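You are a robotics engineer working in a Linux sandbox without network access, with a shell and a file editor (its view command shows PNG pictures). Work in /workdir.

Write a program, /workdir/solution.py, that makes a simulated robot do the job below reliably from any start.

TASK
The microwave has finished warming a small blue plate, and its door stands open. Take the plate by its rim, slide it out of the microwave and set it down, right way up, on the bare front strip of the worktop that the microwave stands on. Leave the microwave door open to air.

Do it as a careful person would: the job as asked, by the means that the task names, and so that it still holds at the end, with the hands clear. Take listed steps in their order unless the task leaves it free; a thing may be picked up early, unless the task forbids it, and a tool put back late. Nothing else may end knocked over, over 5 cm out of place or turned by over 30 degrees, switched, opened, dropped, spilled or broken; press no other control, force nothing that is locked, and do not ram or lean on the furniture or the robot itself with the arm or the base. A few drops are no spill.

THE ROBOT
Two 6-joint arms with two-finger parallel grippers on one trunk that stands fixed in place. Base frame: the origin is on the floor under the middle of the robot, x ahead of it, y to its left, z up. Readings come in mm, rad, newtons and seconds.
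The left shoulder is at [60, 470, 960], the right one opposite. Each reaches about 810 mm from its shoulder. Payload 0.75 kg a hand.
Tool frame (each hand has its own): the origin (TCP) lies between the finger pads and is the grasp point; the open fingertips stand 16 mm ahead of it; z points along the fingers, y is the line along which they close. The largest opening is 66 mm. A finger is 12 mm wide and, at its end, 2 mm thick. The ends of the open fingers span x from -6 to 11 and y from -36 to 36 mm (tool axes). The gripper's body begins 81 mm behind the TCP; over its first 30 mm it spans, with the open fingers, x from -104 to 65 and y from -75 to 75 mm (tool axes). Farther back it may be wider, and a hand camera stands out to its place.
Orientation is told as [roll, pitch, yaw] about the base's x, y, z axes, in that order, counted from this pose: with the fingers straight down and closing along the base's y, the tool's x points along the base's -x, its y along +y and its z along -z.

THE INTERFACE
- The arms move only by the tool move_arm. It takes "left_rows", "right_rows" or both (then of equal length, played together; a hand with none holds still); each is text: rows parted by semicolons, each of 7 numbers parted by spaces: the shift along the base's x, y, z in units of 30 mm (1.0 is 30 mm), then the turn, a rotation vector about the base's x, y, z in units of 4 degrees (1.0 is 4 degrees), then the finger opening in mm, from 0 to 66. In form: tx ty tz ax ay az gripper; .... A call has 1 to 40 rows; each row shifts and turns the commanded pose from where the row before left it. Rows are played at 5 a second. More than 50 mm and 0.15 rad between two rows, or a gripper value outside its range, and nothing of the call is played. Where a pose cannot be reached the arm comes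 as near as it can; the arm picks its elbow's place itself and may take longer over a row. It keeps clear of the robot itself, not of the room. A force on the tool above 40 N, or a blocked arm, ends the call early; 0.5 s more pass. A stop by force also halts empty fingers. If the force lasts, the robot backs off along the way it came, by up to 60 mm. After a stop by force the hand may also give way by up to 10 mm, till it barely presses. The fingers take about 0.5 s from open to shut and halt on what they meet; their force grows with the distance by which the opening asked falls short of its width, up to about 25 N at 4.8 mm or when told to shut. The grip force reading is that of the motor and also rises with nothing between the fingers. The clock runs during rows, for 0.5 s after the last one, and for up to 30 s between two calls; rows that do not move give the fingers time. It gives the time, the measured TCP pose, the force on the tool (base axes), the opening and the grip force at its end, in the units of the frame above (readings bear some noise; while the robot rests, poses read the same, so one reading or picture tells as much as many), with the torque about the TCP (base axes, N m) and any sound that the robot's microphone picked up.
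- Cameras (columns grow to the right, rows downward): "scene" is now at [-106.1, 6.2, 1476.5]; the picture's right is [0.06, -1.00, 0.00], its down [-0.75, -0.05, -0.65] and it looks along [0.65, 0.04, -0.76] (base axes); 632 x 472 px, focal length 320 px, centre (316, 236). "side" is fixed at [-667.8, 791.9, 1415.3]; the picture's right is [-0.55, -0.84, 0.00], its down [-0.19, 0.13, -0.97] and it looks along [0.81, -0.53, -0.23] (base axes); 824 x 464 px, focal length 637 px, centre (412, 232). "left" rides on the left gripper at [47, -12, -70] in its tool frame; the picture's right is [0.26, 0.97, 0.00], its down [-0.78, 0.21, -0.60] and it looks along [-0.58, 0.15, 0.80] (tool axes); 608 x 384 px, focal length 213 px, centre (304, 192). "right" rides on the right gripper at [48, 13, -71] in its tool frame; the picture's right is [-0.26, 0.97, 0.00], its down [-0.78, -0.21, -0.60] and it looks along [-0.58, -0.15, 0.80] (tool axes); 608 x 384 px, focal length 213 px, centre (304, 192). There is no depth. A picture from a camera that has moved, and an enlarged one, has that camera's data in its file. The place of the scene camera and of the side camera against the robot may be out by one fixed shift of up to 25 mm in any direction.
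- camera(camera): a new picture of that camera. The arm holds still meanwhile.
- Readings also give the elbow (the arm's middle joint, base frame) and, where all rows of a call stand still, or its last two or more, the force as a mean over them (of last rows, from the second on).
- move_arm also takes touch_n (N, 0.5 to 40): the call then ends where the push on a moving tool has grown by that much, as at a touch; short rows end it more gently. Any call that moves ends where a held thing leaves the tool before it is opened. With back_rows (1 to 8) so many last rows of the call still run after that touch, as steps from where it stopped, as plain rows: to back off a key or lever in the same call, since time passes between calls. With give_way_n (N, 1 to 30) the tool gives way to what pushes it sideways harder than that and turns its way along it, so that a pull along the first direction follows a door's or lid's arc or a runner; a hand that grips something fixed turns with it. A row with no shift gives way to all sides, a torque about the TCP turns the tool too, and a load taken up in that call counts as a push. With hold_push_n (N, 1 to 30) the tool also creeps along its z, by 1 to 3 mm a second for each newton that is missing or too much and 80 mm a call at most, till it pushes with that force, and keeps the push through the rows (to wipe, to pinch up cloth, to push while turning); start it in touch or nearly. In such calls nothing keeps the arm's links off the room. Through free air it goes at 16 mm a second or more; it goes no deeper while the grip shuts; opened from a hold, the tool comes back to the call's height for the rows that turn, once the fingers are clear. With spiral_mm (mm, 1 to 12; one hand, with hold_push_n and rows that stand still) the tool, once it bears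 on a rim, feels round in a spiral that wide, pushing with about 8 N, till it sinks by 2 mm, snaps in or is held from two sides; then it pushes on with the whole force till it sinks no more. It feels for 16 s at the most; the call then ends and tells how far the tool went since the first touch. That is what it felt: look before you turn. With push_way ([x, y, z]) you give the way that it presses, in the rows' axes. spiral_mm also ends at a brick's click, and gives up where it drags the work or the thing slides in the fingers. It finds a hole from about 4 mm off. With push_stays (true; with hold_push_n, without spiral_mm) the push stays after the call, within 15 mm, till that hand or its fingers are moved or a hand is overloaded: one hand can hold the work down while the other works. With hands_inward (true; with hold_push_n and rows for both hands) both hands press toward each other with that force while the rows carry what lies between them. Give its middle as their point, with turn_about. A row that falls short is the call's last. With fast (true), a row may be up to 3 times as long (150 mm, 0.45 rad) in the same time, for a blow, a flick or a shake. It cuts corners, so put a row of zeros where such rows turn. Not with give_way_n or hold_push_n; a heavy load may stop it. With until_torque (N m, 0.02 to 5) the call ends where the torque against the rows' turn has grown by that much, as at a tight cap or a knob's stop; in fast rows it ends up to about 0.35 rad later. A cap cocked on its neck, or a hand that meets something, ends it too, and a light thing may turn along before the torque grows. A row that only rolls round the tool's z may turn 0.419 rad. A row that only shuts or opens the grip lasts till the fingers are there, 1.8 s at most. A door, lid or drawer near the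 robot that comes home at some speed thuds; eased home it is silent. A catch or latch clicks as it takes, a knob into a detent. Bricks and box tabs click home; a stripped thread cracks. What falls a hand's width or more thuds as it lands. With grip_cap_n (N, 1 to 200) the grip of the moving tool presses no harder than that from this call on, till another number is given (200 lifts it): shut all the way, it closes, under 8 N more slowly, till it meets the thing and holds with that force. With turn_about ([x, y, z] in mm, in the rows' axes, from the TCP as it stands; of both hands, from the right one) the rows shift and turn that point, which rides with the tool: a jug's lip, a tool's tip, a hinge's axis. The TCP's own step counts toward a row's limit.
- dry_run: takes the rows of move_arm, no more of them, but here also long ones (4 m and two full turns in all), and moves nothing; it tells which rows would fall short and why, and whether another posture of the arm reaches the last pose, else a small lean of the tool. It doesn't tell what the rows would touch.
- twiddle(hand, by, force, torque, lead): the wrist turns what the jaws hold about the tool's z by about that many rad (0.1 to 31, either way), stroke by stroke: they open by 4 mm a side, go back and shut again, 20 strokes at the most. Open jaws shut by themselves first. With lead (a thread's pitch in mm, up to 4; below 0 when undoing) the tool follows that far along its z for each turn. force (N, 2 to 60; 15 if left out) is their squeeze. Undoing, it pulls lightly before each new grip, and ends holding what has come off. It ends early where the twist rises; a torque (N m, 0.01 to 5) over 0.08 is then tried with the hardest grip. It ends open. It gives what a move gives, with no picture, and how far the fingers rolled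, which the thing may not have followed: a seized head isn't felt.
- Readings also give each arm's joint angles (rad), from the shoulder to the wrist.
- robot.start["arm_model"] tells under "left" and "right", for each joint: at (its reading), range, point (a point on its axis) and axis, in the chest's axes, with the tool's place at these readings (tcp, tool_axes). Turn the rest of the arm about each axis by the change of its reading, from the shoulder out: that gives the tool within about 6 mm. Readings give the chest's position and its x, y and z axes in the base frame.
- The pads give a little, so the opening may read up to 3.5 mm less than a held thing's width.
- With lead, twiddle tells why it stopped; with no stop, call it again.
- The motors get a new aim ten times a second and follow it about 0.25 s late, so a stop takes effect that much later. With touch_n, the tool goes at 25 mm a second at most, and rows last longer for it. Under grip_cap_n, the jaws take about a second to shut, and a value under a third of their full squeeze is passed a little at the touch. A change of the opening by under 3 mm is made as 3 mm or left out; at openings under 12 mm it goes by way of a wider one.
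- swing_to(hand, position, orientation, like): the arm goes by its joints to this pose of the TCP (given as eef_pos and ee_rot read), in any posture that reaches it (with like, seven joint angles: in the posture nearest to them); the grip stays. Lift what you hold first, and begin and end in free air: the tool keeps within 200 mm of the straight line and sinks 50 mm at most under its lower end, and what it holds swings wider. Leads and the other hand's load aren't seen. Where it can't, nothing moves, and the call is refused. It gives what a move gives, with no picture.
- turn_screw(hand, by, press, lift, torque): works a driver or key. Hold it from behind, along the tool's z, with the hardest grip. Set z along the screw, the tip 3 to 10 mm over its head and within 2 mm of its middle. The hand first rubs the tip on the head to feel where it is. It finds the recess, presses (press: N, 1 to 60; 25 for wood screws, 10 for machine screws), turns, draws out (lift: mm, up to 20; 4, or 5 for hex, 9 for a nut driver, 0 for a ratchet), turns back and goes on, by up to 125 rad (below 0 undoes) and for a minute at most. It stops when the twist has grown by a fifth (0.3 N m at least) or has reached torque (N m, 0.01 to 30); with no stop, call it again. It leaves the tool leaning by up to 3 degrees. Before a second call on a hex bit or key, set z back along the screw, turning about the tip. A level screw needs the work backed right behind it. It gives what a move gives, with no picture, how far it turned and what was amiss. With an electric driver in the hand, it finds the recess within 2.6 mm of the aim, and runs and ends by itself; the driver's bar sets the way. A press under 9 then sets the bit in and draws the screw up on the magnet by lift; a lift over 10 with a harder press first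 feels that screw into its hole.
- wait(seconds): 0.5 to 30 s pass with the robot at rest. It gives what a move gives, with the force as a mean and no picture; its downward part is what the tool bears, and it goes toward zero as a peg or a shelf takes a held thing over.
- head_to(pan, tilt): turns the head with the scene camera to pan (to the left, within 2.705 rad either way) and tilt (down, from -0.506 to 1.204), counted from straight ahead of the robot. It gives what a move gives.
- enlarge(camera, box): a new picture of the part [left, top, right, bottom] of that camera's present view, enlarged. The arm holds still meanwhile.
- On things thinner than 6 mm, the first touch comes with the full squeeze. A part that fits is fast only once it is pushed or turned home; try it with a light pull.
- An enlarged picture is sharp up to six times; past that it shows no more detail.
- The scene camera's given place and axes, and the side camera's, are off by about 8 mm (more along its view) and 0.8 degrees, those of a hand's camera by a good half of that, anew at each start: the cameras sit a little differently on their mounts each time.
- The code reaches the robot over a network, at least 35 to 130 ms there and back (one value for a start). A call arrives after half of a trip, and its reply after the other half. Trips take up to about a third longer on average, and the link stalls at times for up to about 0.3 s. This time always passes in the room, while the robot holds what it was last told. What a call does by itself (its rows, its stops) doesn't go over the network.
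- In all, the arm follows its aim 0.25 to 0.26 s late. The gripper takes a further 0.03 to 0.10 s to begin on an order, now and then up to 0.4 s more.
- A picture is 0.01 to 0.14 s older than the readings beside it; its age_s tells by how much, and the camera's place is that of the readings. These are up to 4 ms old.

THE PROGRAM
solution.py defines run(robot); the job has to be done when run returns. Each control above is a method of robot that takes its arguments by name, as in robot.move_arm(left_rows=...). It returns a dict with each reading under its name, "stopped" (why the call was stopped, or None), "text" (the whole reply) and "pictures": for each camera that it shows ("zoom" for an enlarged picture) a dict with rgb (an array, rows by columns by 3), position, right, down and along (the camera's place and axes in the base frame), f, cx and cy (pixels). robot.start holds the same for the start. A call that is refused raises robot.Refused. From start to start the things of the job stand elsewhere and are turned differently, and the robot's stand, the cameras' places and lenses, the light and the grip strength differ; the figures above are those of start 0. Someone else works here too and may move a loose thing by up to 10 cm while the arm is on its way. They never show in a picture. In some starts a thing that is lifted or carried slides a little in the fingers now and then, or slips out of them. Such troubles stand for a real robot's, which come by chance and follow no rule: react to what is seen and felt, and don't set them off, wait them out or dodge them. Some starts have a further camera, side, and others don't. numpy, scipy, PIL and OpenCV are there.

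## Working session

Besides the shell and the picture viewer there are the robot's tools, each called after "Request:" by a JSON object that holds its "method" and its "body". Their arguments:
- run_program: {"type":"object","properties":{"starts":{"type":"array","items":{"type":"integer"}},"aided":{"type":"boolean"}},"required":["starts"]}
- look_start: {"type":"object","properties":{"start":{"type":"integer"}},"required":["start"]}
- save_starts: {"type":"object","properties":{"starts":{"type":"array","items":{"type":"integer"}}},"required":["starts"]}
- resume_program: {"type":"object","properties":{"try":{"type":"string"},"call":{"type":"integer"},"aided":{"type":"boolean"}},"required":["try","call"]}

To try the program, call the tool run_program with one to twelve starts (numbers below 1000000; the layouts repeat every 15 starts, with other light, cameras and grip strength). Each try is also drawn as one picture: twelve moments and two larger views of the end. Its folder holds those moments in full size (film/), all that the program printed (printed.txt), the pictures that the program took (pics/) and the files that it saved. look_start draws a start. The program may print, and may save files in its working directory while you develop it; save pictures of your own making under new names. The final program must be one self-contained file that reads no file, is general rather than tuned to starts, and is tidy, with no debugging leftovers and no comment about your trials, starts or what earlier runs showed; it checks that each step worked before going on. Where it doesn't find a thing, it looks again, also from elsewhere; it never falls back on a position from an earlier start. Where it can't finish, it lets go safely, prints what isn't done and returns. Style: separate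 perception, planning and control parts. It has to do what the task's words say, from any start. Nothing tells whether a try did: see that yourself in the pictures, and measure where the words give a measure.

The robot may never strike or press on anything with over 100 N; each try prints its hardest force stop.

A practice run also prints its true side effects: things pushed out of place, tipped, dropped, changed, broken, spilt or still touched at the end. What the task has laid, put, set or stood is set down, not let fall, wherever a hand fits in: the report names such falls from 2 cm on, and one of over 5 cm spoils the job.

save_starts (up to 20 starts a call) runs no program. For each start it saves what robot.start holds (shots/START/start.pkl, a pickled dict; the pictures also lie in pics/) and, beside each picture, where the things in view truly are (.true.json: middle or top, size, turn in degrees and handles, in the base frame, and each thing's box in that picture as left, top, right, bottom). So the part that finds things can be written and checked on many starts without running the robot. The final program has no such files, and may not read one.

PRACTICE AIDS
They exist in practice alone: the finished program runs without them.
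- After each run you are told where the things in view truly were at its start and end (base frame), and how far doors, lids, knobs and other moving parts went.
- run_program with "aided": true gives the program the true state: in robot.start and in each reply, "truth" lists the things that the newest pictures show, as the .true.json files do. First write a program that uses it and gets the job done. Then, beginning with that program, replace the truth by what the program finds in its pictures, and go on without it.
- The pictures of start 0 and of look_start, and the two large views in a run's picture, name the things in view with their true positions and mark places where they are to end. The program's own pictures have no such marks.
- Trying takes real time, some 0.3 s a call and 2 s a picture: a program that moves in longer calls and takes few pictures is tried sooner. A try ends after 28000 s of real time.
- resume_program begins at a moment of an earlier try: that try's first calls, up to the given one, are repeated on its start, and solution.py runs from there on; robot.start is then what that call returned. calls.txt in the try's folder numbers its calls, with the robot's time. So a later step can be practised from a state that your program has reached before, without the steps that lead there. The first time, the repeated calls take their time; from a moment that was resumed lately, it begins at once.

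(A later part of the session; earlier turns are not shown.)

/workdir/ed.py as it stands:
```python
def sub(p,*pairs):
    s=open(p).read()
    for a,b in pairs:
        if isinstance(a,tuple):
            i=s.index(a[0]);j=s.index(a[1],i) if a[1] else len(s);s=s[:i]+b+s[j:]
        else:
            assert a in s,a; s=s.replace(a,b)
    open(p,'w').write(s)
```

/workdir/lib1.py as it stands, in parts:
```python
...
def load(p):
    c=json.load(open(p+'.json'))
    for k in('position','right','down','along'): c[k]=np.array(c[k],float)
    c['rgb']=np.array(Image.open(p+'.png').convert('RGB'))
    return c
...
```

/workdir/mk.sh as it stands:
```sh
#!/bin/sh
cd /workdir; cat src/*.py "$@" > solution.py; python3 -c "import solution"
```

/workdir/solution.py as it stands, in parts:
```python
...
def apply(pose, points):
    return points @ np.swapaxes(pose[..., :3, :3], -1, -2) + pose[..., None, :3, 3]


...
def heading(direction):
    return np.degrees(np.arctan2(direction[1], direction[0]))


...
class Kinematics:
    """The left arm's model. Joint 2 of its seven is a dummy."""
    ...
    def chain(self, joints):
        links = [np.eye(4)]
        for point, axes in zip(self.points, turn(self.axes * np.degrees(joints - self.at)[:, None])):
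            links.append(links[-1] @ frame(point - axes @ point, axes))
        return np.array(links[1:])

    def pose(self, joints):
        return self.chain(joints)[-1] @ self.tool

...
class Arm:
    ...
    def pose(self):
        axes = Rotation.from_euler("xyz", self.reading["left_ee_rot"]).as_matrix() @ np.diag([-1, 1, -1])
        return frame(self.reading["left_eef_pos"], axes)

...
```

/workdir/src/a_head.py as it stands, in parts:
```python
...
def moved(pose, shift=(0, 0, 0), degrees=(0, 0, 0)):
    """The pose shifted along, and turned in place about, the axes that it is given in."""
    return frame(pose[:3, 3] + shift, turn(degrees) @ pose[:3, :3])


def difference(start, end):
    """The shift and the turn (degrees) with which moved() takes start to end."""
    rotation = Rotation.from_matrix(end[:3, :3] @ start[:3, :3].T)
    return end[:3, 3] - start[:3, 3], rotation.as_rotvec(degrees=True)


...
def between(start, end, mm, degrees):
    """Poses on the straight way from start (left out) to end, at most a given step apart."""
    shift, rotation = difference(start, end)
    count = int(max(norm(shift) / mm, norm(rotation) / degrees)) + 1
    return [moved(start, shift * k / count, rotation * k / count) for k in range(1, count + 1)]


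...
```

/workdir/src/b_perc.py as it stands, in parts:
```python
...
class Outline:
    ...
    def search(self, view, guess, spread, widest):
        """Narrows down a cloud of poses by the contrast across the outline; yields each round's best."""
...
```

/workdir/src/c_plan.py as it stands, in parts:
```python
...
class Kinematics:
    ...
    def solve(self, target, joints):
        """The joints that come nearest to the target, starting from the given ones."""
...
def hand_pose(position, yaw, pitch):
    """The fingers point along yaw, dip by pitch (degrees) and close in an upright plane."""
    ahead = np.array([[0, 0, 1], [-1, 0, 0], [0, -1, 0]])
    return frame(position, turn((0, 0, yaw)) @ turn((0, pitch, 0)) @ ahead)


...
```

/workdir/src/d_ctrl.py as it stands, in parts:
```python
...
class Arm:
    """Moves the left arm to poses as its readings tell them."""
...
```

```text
truly, parts that move: soda maker head slides from 0 (shut) to 78 (open) mm: 0.5 at the start, 0.5 to 0.5 on the way, 0.5 at the end; microwave door turns from 0 (shut) to 100 (open) degrees: 100 at the start, 100 to 100 on the way, 100 at the end; soda maker gas button slides from 0 (shut) to 3 (open) mm: -0 at the start, -0 to -0 on the way, -0 at the end; toaster browning dial turns from 0 (shut) to 250 (open) degrees: 100 at the start, 100 to 100 on the way, 100 at the end; toaster cancel button slides from 0 (shut) to 2 (open) mm: -0 at the start, -0 to -0 on the way, -0 at the end; toaster lever slides from 0 (shut) to 76 (open) mm: -0 at the start, -0 to -0 on the way, -0 at the end; microwave time dial turns from 0 (shut) to 330 (open) degrees: 0 at the start, 0 to 0 on the way, 0 at the end; microwave stop button slides from 0 (shut) to 2 (open) mm: -0 at the start, -0 to -0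 on the way, -0 at the end
Done: setting the plate on the worktop.
Done: taking the hand clear.

start 110: the program ran to its end; ended at 51 s after 41 calls; force stops 0; side effects: none; picture: runs/023_start110/film.png
truly, at the start (base frame, mm): side plate middle [717.0, 456.0, 964.0], turned -62.0 degrees; left worktop top [480.0, -550.0, 900.0], turned -90.0 degrees; microwave door middle [348.0, 652.0, 1051.0], turned to 100.0 degrees (shut 0.0, open 100.0); soda maker head middle [490.0, -190.0, 1221.0], slid to 0.5 (shut 0.0, open 78.0); soda bottle middle [481.0, -190.0, 1010.0], turned -90.0 degrees; soda maker middle [531.0, -190.0, 1085.0], turned -90.0 degrees; slice of bread middle [500.0, 15.0, 921.0]; bread board middle [501.0, 15.0, 907.0], turned -90.0 degrees; sponge middle [450.0, 750.0, 916.0]; soda maker gas button middle [593.0, -190.0, 1273.0], slid to -0.0 (shut 0.0, open 3.0); milk jug middle [470.0, -420.0, 950.0], turned -90.0 degrees; microwave time dial middle [523.0, 202.0, 1057.0], turned to 0.0 degrees (shut 0.0, open 330.0); microwave start button middle [532.0, 180.0, 949.0], slid to -0.0 (shut 0.0, open 2.0)
truly, at the end (base frame, mm): side plate middle [442.0, 461.0, 912.0], turned -55.0 degrees; microwave door middle [348.0, 652.0, 1051.0], turned to 100.0 degrees (shut 0.0, open 100.0); soda maker head middle [490.0, -190.0, 1221.0], slid to 0.5 (shut 0.0, open 78.0); soda bottle middle [481.0, -190.0, 1010.0], turned -90.0 degrees; microwave time dial middle [523.0, 202.0, 1057.0], turned to 0.0 degrees (shut 0.0, open 330.0); microwave stop button middle [532.0, 224.0, 949.0], slid to -0.0 (shut 0.0, open 2.0); microwave start button middle [532.0, 180.0, 949.0], slid to -0.0 (shut 0.0, open 2.0);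 soda maker middle [531.0, -190.0, 1085.0], turned -90.0 degrees; slice of bread middle [500.0, 15.0, 921.0]; bread board middle [501.0, 15.0, 907.0], turned -90.0 degrees; china cupboard drawer middle [560.0, 317.0, 761.0], slid to 0.0 (shut 0.0, open 414.0); soda maker gas button middle [593.0, -190.0, 1273.0], slid to -0.0 (shut 0.0, open 3.0); sponge middle [450.0, 750.0, 916.0]; milk jug middle [470.0, -420.0, 950.0], turned -90.0 degrees; microwave turntable middle [728.0, 438.0, 948.0], turned to -0.0 degrees (shut 0.0, open 90.0)
truly, parts that move: microwave door turns from 0 (shut) to 100 (open) degrees: 100 at the start, 100 to 100 on the way, 100 at the end; soda maker head slides from 0 (shut) to 78 (open) mm: 0.5 at the start, 0.5 to 0.5 on the way, 0.5 at the end; soda maker gas button slides from 0 (shut) to 3 (open) mm: -0 at the start, -0 to -0 on the way, -0 at the end; microwave time dial turns from 0 (shut) to 330 (open) degrees: 0 at the start, 0 to 0 on the way, 0 at the end; microwave start button slides from 0 (shut) to 2 (open) mm: -0 at the start, -0 to -0 on the way, -0 at the end; microwave stop button slides from 0 (shut) to 2 (open) mm: -0 at the start, -0 to -0 on the way, -0 at the end; microwave turntable turns from 0 (shut) to 90 (open) degrees: 0 at the start, 0 to 0 on the way, -0 at the end; china cupboard drawer slides from 0 (shut) to 414 (open) mm: 0 at the start, 0 to 0 on the way, 0 at the end
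Done: setting the plate on the worktop.
Done: taking the hand clear.

start 111: the program ran to its end; ended at 49 s after 40 calls; force stops 0; side effects: none; picture: runs/023_start111/film.png
truly, at the start (base frame, mm): side plate middle [768.0, 373.0, 964.0], turned -61.0 degrees; left worktop top [530.0, -600.0, 900.0], turned -90.0 degrees; soda maker head middle [499.0, -204.0, 1221.0], slid to 0.6 (shut 0.0, open 78.0); soda bottle middle [490.0, -204.0, 1010.0], turned -90.0 degrees; microwave time dial middle [573.0, 151.0, 1057.0], turned to 0.0 degrees (shut 0.0, open 330.0); slice of bread middle [509.0, 1.0, 921.0]; bread board middle [510.0, 1.0, 907.0], turned -90.0 degrees; soda maker middle [540.0, -204.0, 1085.0], turned -90.0 degrees; microwave start button middle [582.0, 129.0, 949.0], slid to -0.0 (shut 0.0, open 2.0); soda maker gas button middle [602.0, -204.0, 1273.0], slid to -0.0 (shut 0.0, open 3.0); microwave stop button middle [582.0, 173.0, 949.0], slid to -0.0 (shut 0.0, open 2.0); milk jug middle [520.0, -470.0, 950.0], turned -90.0 degrees; toaster cancel button middle [675.0, 26.0, 938.0], slid to -0.0 (shut 0.0, open 2.0); toaster browning dial middle [672.0, -34.0, 938.0], turned to 100.0 degrees (shut 0.0, open 250.0)
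truly, at the end (base frame, mm): side plate middle [494.0, 379.0, 912.0], turned -60.0 degrees; left worktop top [530.0, -600.0, 900.0], turned -90.0 degrees; microwave door middle [398.0, 601.0, 1051.0], turned to 100.0 degrees (shut 0.0, open 100.0); soda maker head middle [499.0, -204.0, 1221.0], slid to 0.6 (shut 0.0, open 78.0); soda bottle middle [490.0, -204.0, 1010.0], turned -90.0 degrees; microwave time dial middle [573.0, 151.0, 1057.0], turned to 0.0 degrees (shut 0.0, open 330.0); microwave stop button middle [582.0, 173.0, 949.0], slid to -0.0 (shut 0.0, open 2.0); soda maker middle [540.0, -204.0, 1085.0], turned -90.0 degrees; microwave start button middle [582.0, 129.0, 949.0], slid to -0.0 (shut 0.0, open 2.0); soda maker gas button middle [602.0, -204.0, 1273.0], slid to -0.0 (shut 0.0, open 3.0); sponge middle [500.0, 700.0, 916.0]; slice of bread middle [509.0, 1.0, 921.0]; china cupboard drawer middle [610.0, 267.0, 761.0], slid to 0.0 (shut 0.0, open 414.0); bread board middle [510.0, 1.0, 907.0], turned -90.0 degrees; milk jug middle [520.0, -470.0, 950.0], turned -90.0 degrees; microwave turntable middle [779.0, 387.0, 948.0], turned to 0.0 degrees (shut 0.0, open 90.0)
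truly, parts that move: soda maker head slides from 0 (shut) to 78 (open) mm: 0.6 at the start, 0.6 to 0.6 on the way, 0.6 at the end; microwave time dial turns from 0 (shut) to 330 (open) degrees: 0 at the start, 0 to 0 on the way, 0 at the end; microwave start button slides from 0 (shut) to 2 (open) mm: -0 at the start, -0 to -0 on the way, -0 at the end; soda maker gas button slides from 0 (shut) to 3 (open) mm: -0 at the start, -0 to -0 on the way, -0 at the end; microwave stop button slides from 0 (shut) to 2 (open) mm: -0 at the start, -0 to -0 on the way, -0 at the end; toaster cancel button slides from 0 (shut) to 2 (open) mm: -0 at the start, -0 to -0 on the way, -0 at the end; toaster browning dial turns from 0 (shut) to 250 (open) degrees: 100 at the start, 100 to 100 on the way, 100 at the end; microwave door turns from 0 (shut) to 100 (open) degrees: 100 at the start, 100 to 100 on the way, 100 at the end
Done: setting the plate on the worktop.
Done: taking the hand clear.
```

View /workdir/runs/023_start101/film.png

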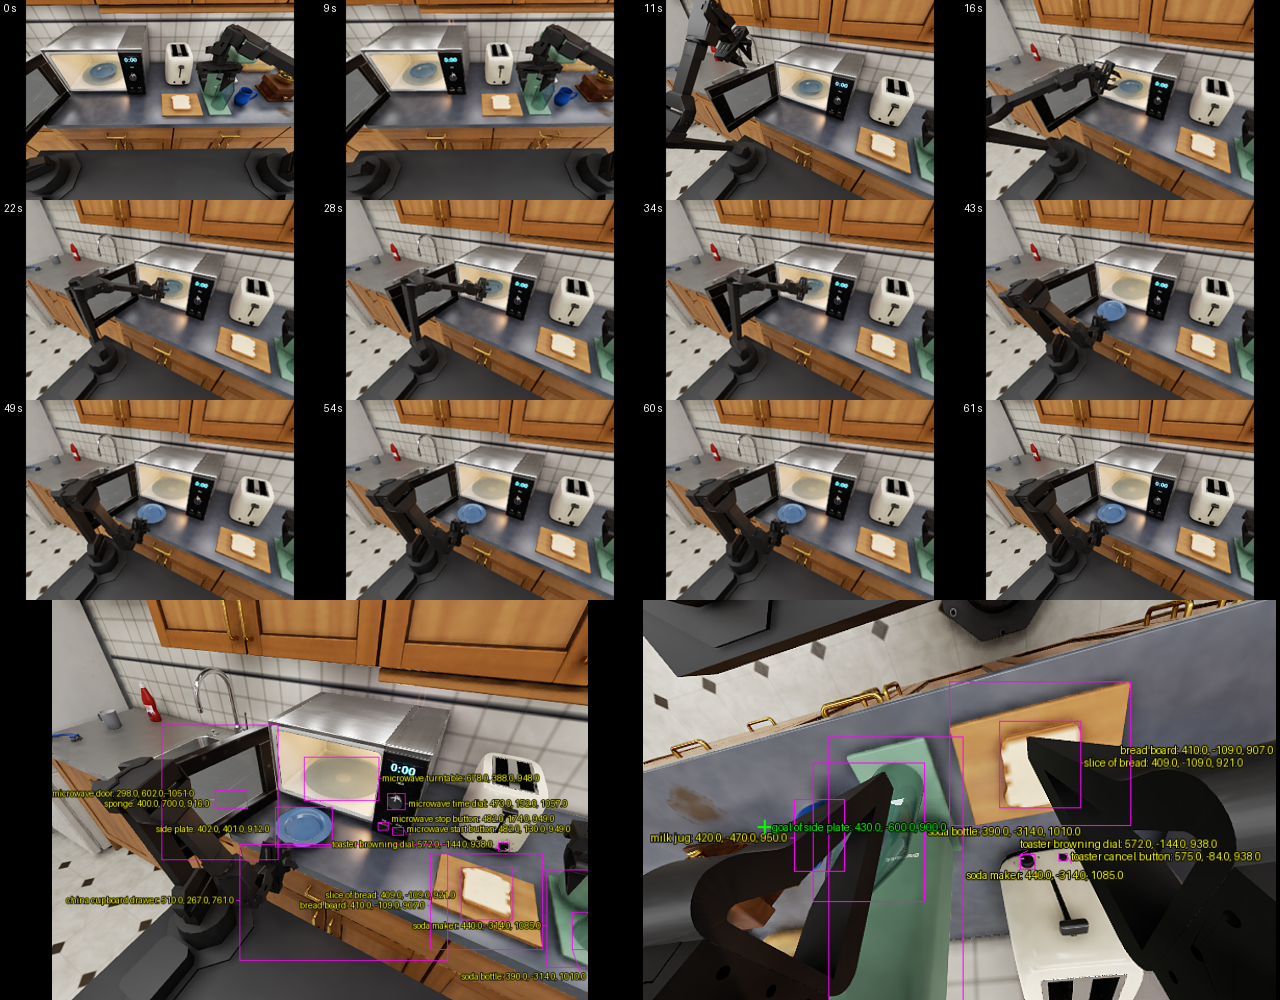

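```bash
cd /workdir && ls runs/023_start101; tail -n 22 runs/023_start101/calls.txt | cut -c1-330
```

```text
calls.txt
film
film.png
pics
printed.txt
solution.py
32 43.3 s enlarge
33 44.8 s move_arm
34 45.5 s move_arm
35 46.3 s move_arm
36 47.1 s move_arm
37 47.9 s move_arm
38 49.2 s move_arm
39 50.6 s move_arm
40 51.4 s move_arm
41 52.1 s move_arm
42 52.9 s move_arm
43 53.7 s move_arm
44 54.4 s move_arm
45 55.2 s move_arm
46 56.0 s move_arm
47 56.7 s move_arm
48 57.5 s move_arm
49 58.3 s move_arm
50 59.0 s move_arm
51 59.8 s move_arm
52 60.6 s move_arm
53 61.4 s move_arm
```

```bash
cd /workdir && cat > xdiag.py <<'E'


def run(robot):
    np.set_printoptions(precision=2,suppress=True,linewidth=200)
    r=robot.start
    print([l for l in r['text'].split('\n') if not l.startswith(('right_','chest','head','clock','truth'))][:14])
    for rows in ("-0.3 0 0.1 0 0 0 15;"*4, "0 0 0.5 0 0 0 15;"*6):
        print(robot.dry_run(left_rows=rows[:-1])['text'][:600])
E
./mk.sh xdiag.py
```

```text
(no output)
```

Request:
{"method": "resume_program", "body": {"try": "023_start101", "call": 40}}

```text
start 101: the program ran to its end; ended at 52 s after 2 calls; force stops 0; side effects: none; picture: runs/024_start101/film.png
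truly, at the start (base frame, mm): side plate middle [675.0, 394.0, 964.0], turned -27.0 degrees; left worktop top [430.0, -600.0, 900.0], turned -90.0 degrees; microwave door middle [298.0, 602.0, 1051.0], turned to 100.0 degrees (shut 0.0, open 100.0); soda maker head middle [399.0, -314.0, 1221.0], slid to 0.6 (shut 0.0, open 78.0); soda bottle middle [390.0, -314.0, 1010.0], turned -90.0 degrees; soda maker middle [440.0, -314.0, 1085.0], turned -90.0 degrees; sponge middle [400.0, 700.0, 916.0]; slice of bread middle [409.0, -109.0, 921.0]; bread board middle [410.0, -109.0, 907.0], turned -90.0 degrees; toaster browning dial middle [572.0, -144.0, 938.0], turned to 100.0 degrees (shut 0.0, open 250.0); milk jug middle [420.0, -470.0, 950.0], turned -90.0 degrees; toaster cancel button middle [575.0, -84.0, 938.0], slid to -0.0 (shut 0.0, open 2.0); microwave time dial middle [473.0, 152.0, 1057.0], turned to 0.0 degrees (shut 0.0, open 330.0); toaster lever middle [681.0, -114.0, 1026.0], slid to -0.0 (shut 0.0, open 76.0); microwave start button middle [482.0, 130.0, 949.0], slid to -0.0 (shut 0.0, open 2.0); toaster middle [712.0, -114.0, 995.0], turned -90.0 degrees
truly, at the end (base frame, mm): side plate middle [402.0, 401.0, 912.0], turned -21.0 degrees; left worktop top [430.0, -600.0, 900.0], turned -90.0 degrees; soda bottle middle [390.0, -314.0, 1010.0], turned -90.0 degrees; soda maker middle [440.0, -314.0, 1085.0], turned -90.0 degrees; microwave door middle [298.0, 602.0, 1051.0], turned to 100.0 degrees (shut 0.0, open 100.0); slice of bread middle [409.0, -109.0, 921.0]; bread board middle [410.0, -109.0, 907.0], turned -90.0 degrees; microwave stop button middle [482.0, 174.0, 949.0], slid to -0.0 (shut 0.0, open 2.0); china cupboard drawer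 middle [510.0, 267.0, 761.0], slid to 0.0 (shut 0.0, open 414.0); microwave start button middle [482.0, 130.0, 949.0], slid to -0.0 (shut 0.0, open 2.0); microwave time dial middle [473.0, 152.0, 1057.0], turned to 0.0 degrees (shut 0.0, open 330.0); sponge middle [400.0, 700.0, 916.0]; toaster browning dial middle [572.0, -144.0, 938.0], turned to 100.0 degrees (shut 0.0, open 250.0); milk jug middle [420.0, -470.0, 950.0], turned -90.0 degrees; toaster cancel button middle [575.0, -84.0, 938.0], slid to -0.0 (shut 0.0, open 2.0); microwave turntable middle [678.0, 388.0, 948.0], turned to -0.1 degrees (shut 0.0, open 90.0)
truly, parts that move: microwave door turns from 0 (shut) to 100 (open) degrees: 100 at the start, 100 to 100 on the way, 100 at the end; soda maker head slides from 0 (shut) to 78 (open) mm: 0.6 at the start, 0.6 to 0.6 on the way, 0.6 at the end; toaster browning dial turns from 0 (shut) to 250 (open) degrees: 100 at the start, 100 to 100 on the way, 100 at the end; toaster cancel button slides from 0 (shut) to 2 (open) mm: -0 at the start, -0 to -0 on the way, -0 at the end; microwave time dial turns from 0 (shut) to 330 (open) degrees: 0 at the start, 0 to 0 on the way, 0 at the end; toaster lever slides from 0 (shut) to 76 (open) mm: -0 at the start, -0 to -0 on the way, -0 at the end; microwave start button slides from 0 (shut) to 2 (open) mm: -0 at the start, -0 to -0 on the way, -0 at the end; microwave stop button slides from 0 (shut) to 2 (open) mm: -0 at the start, -0 to -0 on the way, -0 at the end
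['left_eef_pos: [284.3, 394.4, 936.9]', 'left_ee_rot: [-1.342, 0.018, 1.8]', 'left_ft_force: [6.3, -10.3, -11.0]', 'left_wrist_torque: [-0.1, 0.33, -0.23]', 'left_opening: 14.5', 'left_finger_force: 0.1', 'left_joint angles: [1.288, -0.119, 0.0, 2.92, 1.593, -1.335, 1.237]', 'left_elbow: [67.0, 446.9, 1265.1]', "left hand out of reach, approached as far as the arm can: row 1 (row 1: the arm would meet the robot's body; short by 6.0 mm and 0.0 rad)", "left joints allow a turn about the tool's z of: [4.189, -0.175]"]
left hand would fall short: row 1, 2, 3, 4 (row 1: the arm would meet the robot's body; short by 10.0 mm and 0.0 rad; no clear posture reaches the last pose from here; it does with the tool turned by [-0.157, 0.332, -0.367] rad about the base axes)
every row is in reach
```

```bash
cd /workdir && cat > /tmp/w.py <<'E'
import pickle,json,glob,sys
sys.path.insert(0,'/workdir')
from solution import *
np.set_printoptions(precision=2,suppress=True,linewidth=200)
st=pickle.load(open('shots/11/start.pkl','rb'));K=Kinematics(st)
print(K.limits, K.shoulder)
def info(q):
    L=K.chain(np.array(q));pts=apply(L,K.points[:,None])[:,0]
    H=K.pose(np.array(q))
    print(np.array(q),'wrist',pts[5]-K.shoulder,round(norm((pts[5]-K.shoulder)[:2])),'j4',pts[4]-K.shoulder,'tcp',H[:3,3],round(heading(H[:3,2]),1))
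info([1.288, -0.119, 0.0, 2.92, 1.593, -1.335, 1.237])
for run in ['021_start11','019_start11']+[d[5:] for d in sorted(glob.glob('runs/01[5-9]_start[47]'))]:
    L=pickle.load(open(f'runs/{run}/log.pkl','rb'))
    print(run)
    ms=[r for n,r in L if n=='move_arm']
    for r in ms[-5:]: info(r['left_joint angles'])
E
python3 /tmp/w.py; grep -l "robot's body" runs/*/trace.txt; grep -h " place " runs/021_start11/trace.txt
```

```text
[[-3.05 -1.82  0.    0.03 -3.05 -1.83 -3.05]
 [ 3.05  1.22  0.    3.11  3.05  2.2   3.05]] [ 60.2 470.  912.2]
[ 1.29 -0.12  0.    2.92  1.59 -1.33  1.24] wrist [  34.6  -118.74   70.22] 124 j4 [ 25.2  -86.67 164.5 ] tcp [284.52 394.5  937.  ] 12.9
021_start11
[ 1.15  0.01  0.    2.8   1.58 -1.32  1.23] wrist [  65.47 -146.86   63.33] 161 j4 [  52.23 -117.31  157.96] tcp [308.29 388.76 927.87] 19.8
[ 1.15  0.01  0.    2.8   1.58 -1.32  1.23] wrist [  65.41 -146.73   64.77] 161 j4 [  51.83 -116.4   159.11] tcp [308.4  388.5  929.44] 19.7
[ 1.39 -0.04  0.    2.78  1.82 -1.42  1.18] wrist [  29.23 -162.17   73.55] 165 j4 [  22.29 -123.99  165.73] tcp [272.11 373.59 938.52] 19.8
[ 1.42 -0.17  0.    2.76  1.86 -1.47  1.04] wrist [  24.51 -162.95   98.27] 165 j4 [  16.68 -111.14  183.47] tcp [267.44 373.01 963.72] 19.9
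[ 1.43 -0.44  0.    2.67  1.88 -1.58  0.69] wrist [  23.6  -161.27  161.38] 163 j4 [ 12.11 -82.93 222.5 ] tcp [ 266.88  373.79 1026.92] 19.6
019_start11
[ 1.1   0.02  0.    2.79  1.5  -1.25  1.21] wrist [  75.02 -145.77   64.08] 164 j4 [  59.77 -116.25  158.42] tcp [318.64 382.   921.98] 17.5
[ 1.09 -0.02  0.    2.79  1.52 -1.24  1.18] wrist [  74.71 -144.44   70.41] 163 j4 [  57.76 -111.78  163.42] tcp [317.84 383.1  926.47] 17.5
[ 1.09 -0.03  0.    2.79  1.51 -1.24  1.18] wrist [  74.64 -144.32   71.38] 162 j4 [  57.44 -111.17  164.17] tcp [318.15 382.44 927.85] 17.2
[ 1.37 -0.1   0.    2.79  1.78 -1.36  1.11] wrist [  32.26 -158.05   82.75] 161 j4 [  23.45 -115.13  172.67] tcp [276.12 368.08 939.78] 17.0
[ 1.36 -0.24  0.    2.77  1.81 -1.39  0.95] wrist [  33.05 -156.32  108.49] 160 j4 [ 21.08 -99.91 190.21] tcp [276.79 369.46 964.77] 16.9
runs/021_start11/trace.txt
   25 place [-112.7   10.    24. ] 19
```

```bash
cd /workdir && grep -n "robot's body" runs/021_start11/trace.txt | cut -c1-330; cat > xdiag.py <<'E'


def run(robot):
    import pickle,re
    np.set_printoptions(precision=2,suppress=True,linewidth=200)
    arm=Arm.__new__(Arm);arm.reading=robot.start;arm.kinematics=K=Kinematics(pickle.loads(bytes.fromhex(ST)))
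    q=arm.joints
    out=[]
    for z in (915,935,960,1000,1040,1080):
      for x,y in ((270,330),(270,400),(270,470),(230,400)):
        A=hand_pose((x,y,z),heading(np.array([x,y])-K.shoulder[:2])+55,18)
        poses=between(arm.pose,A,40,8);n=len(poses)
        poses+=[moved(A,degrees=(0,0,-1.2*k)) for k in range(1,41-n)]
        last=arm.pose;rows=[]
        for p in poses:
            s,r=difference(last,p);last=p;rows.append(" ".join(f"{v:.4f}" for v in (*s/30,*r/4,15)))
        t=robot.dry_run(left_rows=";".join(rows))['text']
        m=re.search(r'short: row ([\d, ]+)',t)
        if not m: out.append(f'{x},{y},{z}: free');continue
        bad=[int(v) for v in m.group(1).split(',') if v.strip()]
        k=min([b for b in bad if b>=n] or [40])
        j=K.solve(poses[k-1],K.solve(A,q));w=apply(K.chain(j)[5],K.points[5:6])[0]-K.shoulder
        out.append(f"{x},{y},{z}: k{k-n} r{norm(w[:2]):.0f} wz{w[2]:.0f} q{j[[1,3,4,5]]} {'body' if 'body' in t else t[40:110]}")
    open('map.txt','w').write('\n'.join(out))
E
python3 - <<'E'
import pickle
st=pickle.load(open('/workdir/shots/11/start.pkl','rb'))
open('/workdir/xdiag.py','a').write('\nST=%r\n'%pickle.dumps({k:st[k] for k in ('arm_model','chest position')}).hex())
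E
./mk.sh xdiag.py
```

```text
40:38 move 6 [-228.   -25.6   42.5   19.    12.9    0.2] F [  2   2 -14] g 14.6 0 q [1.82, -1.42]  left hand out of reach, approached as far as the arm can: row 6 (row 6: the arm would meet the robot's body; short by 4.0 mm and 0.0 rad) TRUE [-108.   12.   24.] 0
```

Request:
{"method": "resume_program", "body": {"try": "023_start101", "call": 40}}

```text
start 101: the program ran to its end; ended at 53 s after 24 calls; force stops 0; side effects: none; picture: runs/025_start101/film.png
truly, at the start (base frame, mm): side plate middle [675.0, 394.0, 964.0], turned -27.0 degrees; left worktop top [430.0, -600.0, 900.0], turned -90.0 degrees; microwave door middle [298.0, 602.0, 1051.0], turned to 100.0 degrees (shut 0.0, open 100.0); soda maker head middle [399.0, -314.0, 1221.0], slid to 0.6 (shut 0.0, open 78.0); soda bottle middle [390.0, -314.0, 1010.0], turned -90.0 degrees; soda maker middle [440.0, -314.0, 1085.0], turned -90.0 degrees; sponge middle [400.0, 700.0, 916.0]; slice of bread middle [409.0, -109.0, 921.0]; bread board middle [410.0, -109.0, 907.0], turned -90.0 degrees; toaster browning dial middle [572.0, -144.0, 938.0], turned to 100.0 degrees (shut 0.0, open 250.0); milk jug middle [420.0, -470.0, 950.0], turned -90.0 degrees; toaster cancel button middle [575.0, -84.0, 938.0], slid to -0.0 (shut 0.0, open 2.0); microwave time dial middle [473.0, 152.0, 1057.0], turned to 0.0 degrees (shut 0.0, open 330.0); toaster lever middle [681.0, -114.0, 1026.0], slid to -0.0 (shut 0.0, open 76.0); microwave start button middle [482.0, 130.0, 949.0], slid to -0.0 (shut 0.0, open 2.0); toaster middle [712.0, -114.0, 995.0], turned -90.0 degrees
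truly, at the end (base frame, mm): side plate middle [402.0, 401.0, 912.0], turned -21.0 degrees; left worktop top [430.0, -600.0, 900.0], turned -90.0 degrees; soda bottle middle [390.0, -314.0, 1010.0], turned -90.0 degrees; soda maker middle [440.0, -314.0, 1085.0], turned -90.0 degrees; microwave door middle [298.0, 602.0, 1051.0], turned to 100.0 degrees (shut 0.0, open 100.0); slice of bread middle [409.0, -109.0, 921.0]; bread board middle [410.0, -109.0, 907.0], turned -90.0 degrees; microwave stop button middle [482.0, 174.0, 949.0], slid to -0.0 (shut 0.0, open 2.0); china cupboard drawer middle [510.0, 267.0, 761.0], slid to 0.0 (shut 0.0, open 414.0); microwave start button middle [482.0, 130.0, 949.0], slid to -0.0 (shut 0.0, open 2.0); microwave time dial middle [473.0, 152.0, 1057.0], turned to 0.0 degrees (shut 0.0, open 330.0); sponge middle [400.0, 700.0, 916.0]; toaster browning dial middle [572.0, -144.0, 938.0], turned to 100.0 degrees (shut 0.0, open 250.0); milk jug middle [420.0, -470.0, 950.0], turned -90.0 degrees; toaster cancel button middle [575.0, -84.0, 938.0], slid to -0.0 (shut 0.0, open 2.0); microwave turntable middle [678.0, 388.0, 948.0], turned to -0.1 degrees (shut 0.0, open 90.0)
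truly, parts that move: microwave door turns from 0 (shut) to 100 (open) degrees: 100 at the start, 100 to 100 on the way, 100 at the end; soda maker head slides from 0 (shut) to 78 (open) mm: 0.6 at the start, 0.6 to 0.6 on the way, 0.6 at the end; toaster browning dial turns from 0 (shut) to 250 (open) degrees: 100 at the start, 100 to 100 on the way, 100 at the end; toaster cancel button slides from 0 (shut) to 2 (open) mm: -0 at the start, -0 to -0 on the way, -0 at the end; microwave time dial turns from 0 (shut) to 330 (open) degrees: 0 at the start, 0 to 0 on the way, 0 at the end; toaster lever slides from 0 (shut) to 76 (open) mm: -0 at the start, -0 to -0 on the way, -0 at the end; microwave start button slides from 0 (shut) to 2 (open) mm: -0 at the start, -0 to -0 on the way, -0 at the end; microwave stop button slides from 0 (shut) to 2 (open) mm: -0 at the start, -0 to -0 on the way, -0 at the end
```

```bash
cd /workdir && cat runs/025_start101/map.txt
```

```text
270,330,915: k0 r211 wz65 q[ 0.11  2.62  1.89 -1.37] body
270,400,915: k0 r192 wz65 q[ 0.07  2.69  1.99 -1.4 ] body
270,470,915: k0 r185 wz65 q[ 0.06  2.71  2.04 -1.41] body
230,400,915: k0 r173 wz65 q[ 0.03  2.76  2.15 -1.44] body
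270,330,935: k0 r211 wz85 q[ 0.02  2.61  1.91 -1.4 ] body
270,400,935: k0 r192 wz85 q[-0.03  2.68  2.01 -1.44] body
270,470,935: k0 r185 wz85 q[-0.04  2.7   2.05 -1.46] body
230,400,935: k0 r173 wz85 q[-0.08  2.75  2.16 -1.51] body
270,330,960: k0 r211 wz110 q[-0.08  2.59  1.93 -1.44] body
270,400,960: k0 r192 wz110 q[-0.14  2.66  2.02 -1.5 ] body
270,470,960: k0 r185 wz110 q[-0.16  2.68  2.06 -1.53] body
230,400,960: k0 r173 wz110 q[-0.2   2.72  2.16 -1.59] body
270,330,1000: k37 r74 wz150 q[-0.88  2.92  1.47 -0.64] body
270,400,1000: k0 r192 wz150 q[-0.29  2.6   2.03 -1.59] body
270,470,1000: k0 r185 wz150 q[-0.31  2.62  2.06 -1.63] body
230,400,1000: k0 r173 wz150 q[-0.36  2.66  2.15 -1.71] body
270,330,1040: free
270,400,1040: k0 r192 wz190 q[-0.4   2.53  2.01 -1.67] body
270,470,1040: k0 r185 wz190 q[-0.43  2.55  2.04 -1.72] body
230,400,1040: k0 r173 wz190 q[-0.48  2.58  2.12 -1.82] body
270,330,1080: free
270,400,1080: k0 r192 wz230 q[-0.48  2.44  1.99 -1.75] body
270,470,1080: k0 r185 wz230 q[-0.51  2.45  2.01 -1.79] body
230,400,1080: k0 r173 wz230 q[-0.56  2.48  2.07 -1.83] body
```

```bash
cd /workdir && python3 - <<'E'
from ed import sub
sub('xdiag.py',(('    for z in (915','    open(\'map.txt\''),
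'''    data=[]
    for pitch in (8,14,20,28):
     for y in (340,400,460):
      for x in (310,290,270,250):
       line=f'p{pitch} y{y} x{x}:'
       for yaw in (0,10,20,30,40):
        A=hand_pose((x,y,1030),yaw,pitch)
        up=moved(arm.pose,(20,0,90))
        poses=[up,A];n=2
        poses+=[moved(A,(0,0,-4*k)) for k in range(1,36)]
        last=arm.pose;rows=[]
        for p in poses:
            s,r=difference(last,p);last=p;rows.append(" ".join(f"{v:.4f}" for v in (*s/30,*r/4,15)))
        t=robot.dry_run(left_rows=";".join(rows))['text']
        m=re.search(r'short: row (\\d+)',t)
        k=int(m.group(1)) if m else None
        data.append((pitch,x,y,yaw,k,t,poses[k-1] if k else None))
        line+='  ----' if not m else f" {poses[k-1][2,3]:4.0f}{'b' if 'body' in t else '?'}"
       out.append(line)
    pickle.dump(data,open('map.pkl','wb'))
'''))
E
./mk.sh xdiag.py
```

```text
(no output)
```

Request:
{"method": "resume_program", "body": {"try": "023_start101", "call": 40}}

```text
start 101: the program ran to its end; ended at 65 s after 240 calls; force stops 0; side effects: none; picture: runs/026_start101/film.png
truly, at the start (base frame, mm): side plate middle [675.0, 394.0, 964.0], turned -27.0 degrees; left worktop top [430.0, -600.0, 900.0], turned -90.0 degrees; microwave door middle [298.0, 602.0, 1051.0], turned to 100.0 degrees (shut 0.0, open 100.0); soda maker head middle [399.0, -314.0, 1221.0], slid to 0.6 (shut 0.0, open 78.0); soda bottle middle [390.0, -314.0, 1010.0], turned -90.0 degrees; soda maker middle [440.0, -314.0, 1085.0], turned -90.0 degrees; sponge middle [400.0, 700.0, 916.0]; slice of bread middle [409.0, -109.0, 921.0]; bread board middle [410.0, -109.0, 907.0], turned -90.0 degrees; toaster browning dial middle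 [572.0, -144.0, 938.0], turned to 100.0 degrees (shut 0.0, open 250.0); milk jug middle [420.0, -470.0, 950.0], turned -90.0 degrees; toaster cancel button middle [575.0, -84.0, 938.0], slid to -0.0 (shut 0.0, open 2.0); microwave time dial middle [473.0, 152.0, 1057.0], turned to 0.0 degrees (shut 0.0, open 330.0); toaster lever middle [681.0, -114.0, 1026.0], slid to -0.0 (shut 0.0, open 76.0); microwave start button middle [482.0, 130.0, 949.0], slid to -0.0 (shut 0.0, open 2.0); toaster middle [712.0, -114.0, 995.0], turned -90.0 degrees
truly, at the end (base frame, mm): side plate middle [402.0, 401.0, 912.0], turned -21.0 degrees; left worktop top [430.0, -600.0, 900.0], turned -90.0 degrees; soda bottle middle [390.0, -314.0, 1010.0], turned -90.0 degrees; soda maker middle [440.0, -314.0, 1085.0], turned -90.0 degrees; microwave door middle [298.0, 602.0, 1051.0], turned to 100.0 degrees (shut 0.0, open 100.0); slice of bread middle [409.0, -109.0, 921.0]; bread board middle [410.0, -109.0, 907.0], turned -90.0 degrees; microwave stop button middle [482.0, 174.0, 949.0], slid to -0.0 (shut 0.0, open 2.0); china cupboard drawer middle [510.0, 267.0, 761.0], slid to 0.0 (shut 0.0, open 414.0); microwave start button middle [482.0, 130.0, 949.0], slid to -0.0 (shut 0.0, open 2.0); microwave time dial middle [473.0, 152.0, 1057.0], turned to 0.0 degrees (shut 0.0, open 330.0); sponge middle [400.0, 700.0, 916.0]; toaster browning dial middle [572.0, -144.0, 938.0], turned to 100.0 degrees (shut 0.0, open 250.0); milk jug middle [420.0, -470.0, 950.0], turned -90.0 degrees; toaster cancel button middle [575.0, -84.0, 938.0], slid to -0.0 (shut 0.0, open 2.0); microwave turntable middle [678.0, 388.0, 948.0], turned to -0.1 degrees (shut 0.0, open 90.0)
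truly, parts that move: microwave door turns from 0 (shut) to 100 (open) degrees: 100 at the start, 100 to 100 on the way, 100 at the end; soda maker head slides from 0 (shut) to 78 (open) mm: 0.6 at the start, 0.6 to 0.6 on the way, 0.6 at the end; toaster browning dial turns from 0 (shut) to 250 (open) degrees: 100 at the start, 100 to 100 on the way, 100 at the end; toaster cancel button slides from 0 (shut) to 2 (open) mm: -0 at the start, -0 to -0 on the way, -0 at the end; microwave time dial turns from 0 (shut) to 330 (open) degrees: 0 at the start, 0 to 0 on the way, 0 at the end; toaster lever slides from 0 (shut) to 76 (open) mm: -0 at the start, -0 to -0 on the way, -0 at the end; microwave start button slides from 0 (shut) to 2 (open) mm: -0 at the start, -0 to -0 on the way, -0 at the end; microwave stop button slides from 0 (shut) to 2 (open) mm: -0 at the start, -0 to -0 on the way, -0 at the end
```

```bash
cd /workdir && cat runs/026_start101/map.txt; echo; python3 - <<'E'
import pickle,re,collections
d=pickle.load(open('/workdir/runs/026_start101/map.pkl','rb'))
print(collections.Counter(re.search(r'\(row \d+: ([^;]*)',t[5]).group(1) for t in d if t[4]))
E
```

```text
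p8 y340 x310:  ----  ----  ----  ----  ----
p8 y340 x290:  890b  898b  898b  ----  ----
p8 y340 x270:  910b  914b  910b  890b  890b
p8 y340 x250: 1002b  966b  914b  894b 1030?
p8 y400 x310:  918b  ----  894b  902b  894b
p8 y400 x290:  930b  910b  914b  918b  910b
p8 y400 x270:  990b 1018b 1018b  970b  914b
p8 y400 x250: 1026b 1030b 1030b  998b  926b
p8 y460 x310:  974b  954b  902b  910b  906b
p8 y460 x290:  994b  970b  954b 1002b  978b
p8 y460 x270: 1026b 1006b 1022b 1030b 1022b
p8 y460 x250: 1030? 1022b 1030b 1030b 1030b
p14 y340 x310:  ----  ----  ----  ----  ----
p14 y340 x290:  ----  ----  ----  ----  ----
p14 y340 x270:  898b  902b  898b  ----  ----
p14 y340 x250:  970b  946b  902b  ----  ----
p14 y400 x310:  894b  ----  ----  890b  ----
p14 y400 x290:  910b  894b  902b  906b  898b
p14 y400 x270:  942b 1002b 1002b  942b  906b
p14 y400 x250: 1010b 1022b 1014b  978b  914b
p14 y460 x310:  946b  926b  ----  898b  890b
p14 y460 x290:  970b  950b  938b  950b  950b
p14 y460 x270:  970?  986b 1010b 1014b 1006b
p14 y460 x250: 1030b 1006b 1018b 1022b 1018b
p20 y340 x310:  ----  ----  ----  ----  ----
p20 y340 x290:  ----  ----  ----  ----  ----
p20 y340 x270:  ----  890b  ----  ----  ----
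p20 y340 x250:  938b  930b  890b  ----  ----
p20 y400 x310:  ----  ----  ----  ----  ----
p20 y400 x290:  ----  ----  ----  894b  ----
p20 y400 x270:  926b  982b  978b  930b  894b
p20 y400 x250:  994b 1006b  998b  962b  906b
p20 y460 x310: 1030?  890b  ----  ----  ----
p20 y460 x290: 1030?  926b  890b  934b  934b
p20 y460 x270:  950b  930?  990b  998b  986b
p20 y460 x250:  994b  994b 1006b 1010b 1002b
p28 y340 x310:  ----  ----  ----  ----  ----
p28 y340 x290:  ----  ----  ----  ----  ----
p28 y340 x270:  ----  ----  ----  ----  ----
p28 y340 x250:  914b  902b  ----  ----  ----
p28 y400 x310:  ----  ----  ----  ----  ----
p28 y400 x290:  ----  ----  ----  ----  ----
p28 y400 x270:  914b  918b  930b  910b  ----
p28 y400 x250:  966b  982b  978b  938b  890b
p28 y460 x310: 1030?  ----  ----  ----  ----
p28 y460 x290: 1030?  890b  ----  906b  910b
p28 y460 x270: 1030?  918b  958b  974b  966b
p28 y460 x250:  946b  978b  986b  990b  982b
Counter({"the arm would meet the robot's body": 143, "the arm can't take that pose from this posture": 6, 'joint 3 at its end (1 is at the shoulder)': 2, 'joint 5 at its end (1 is at the shoulder)': 1})
```

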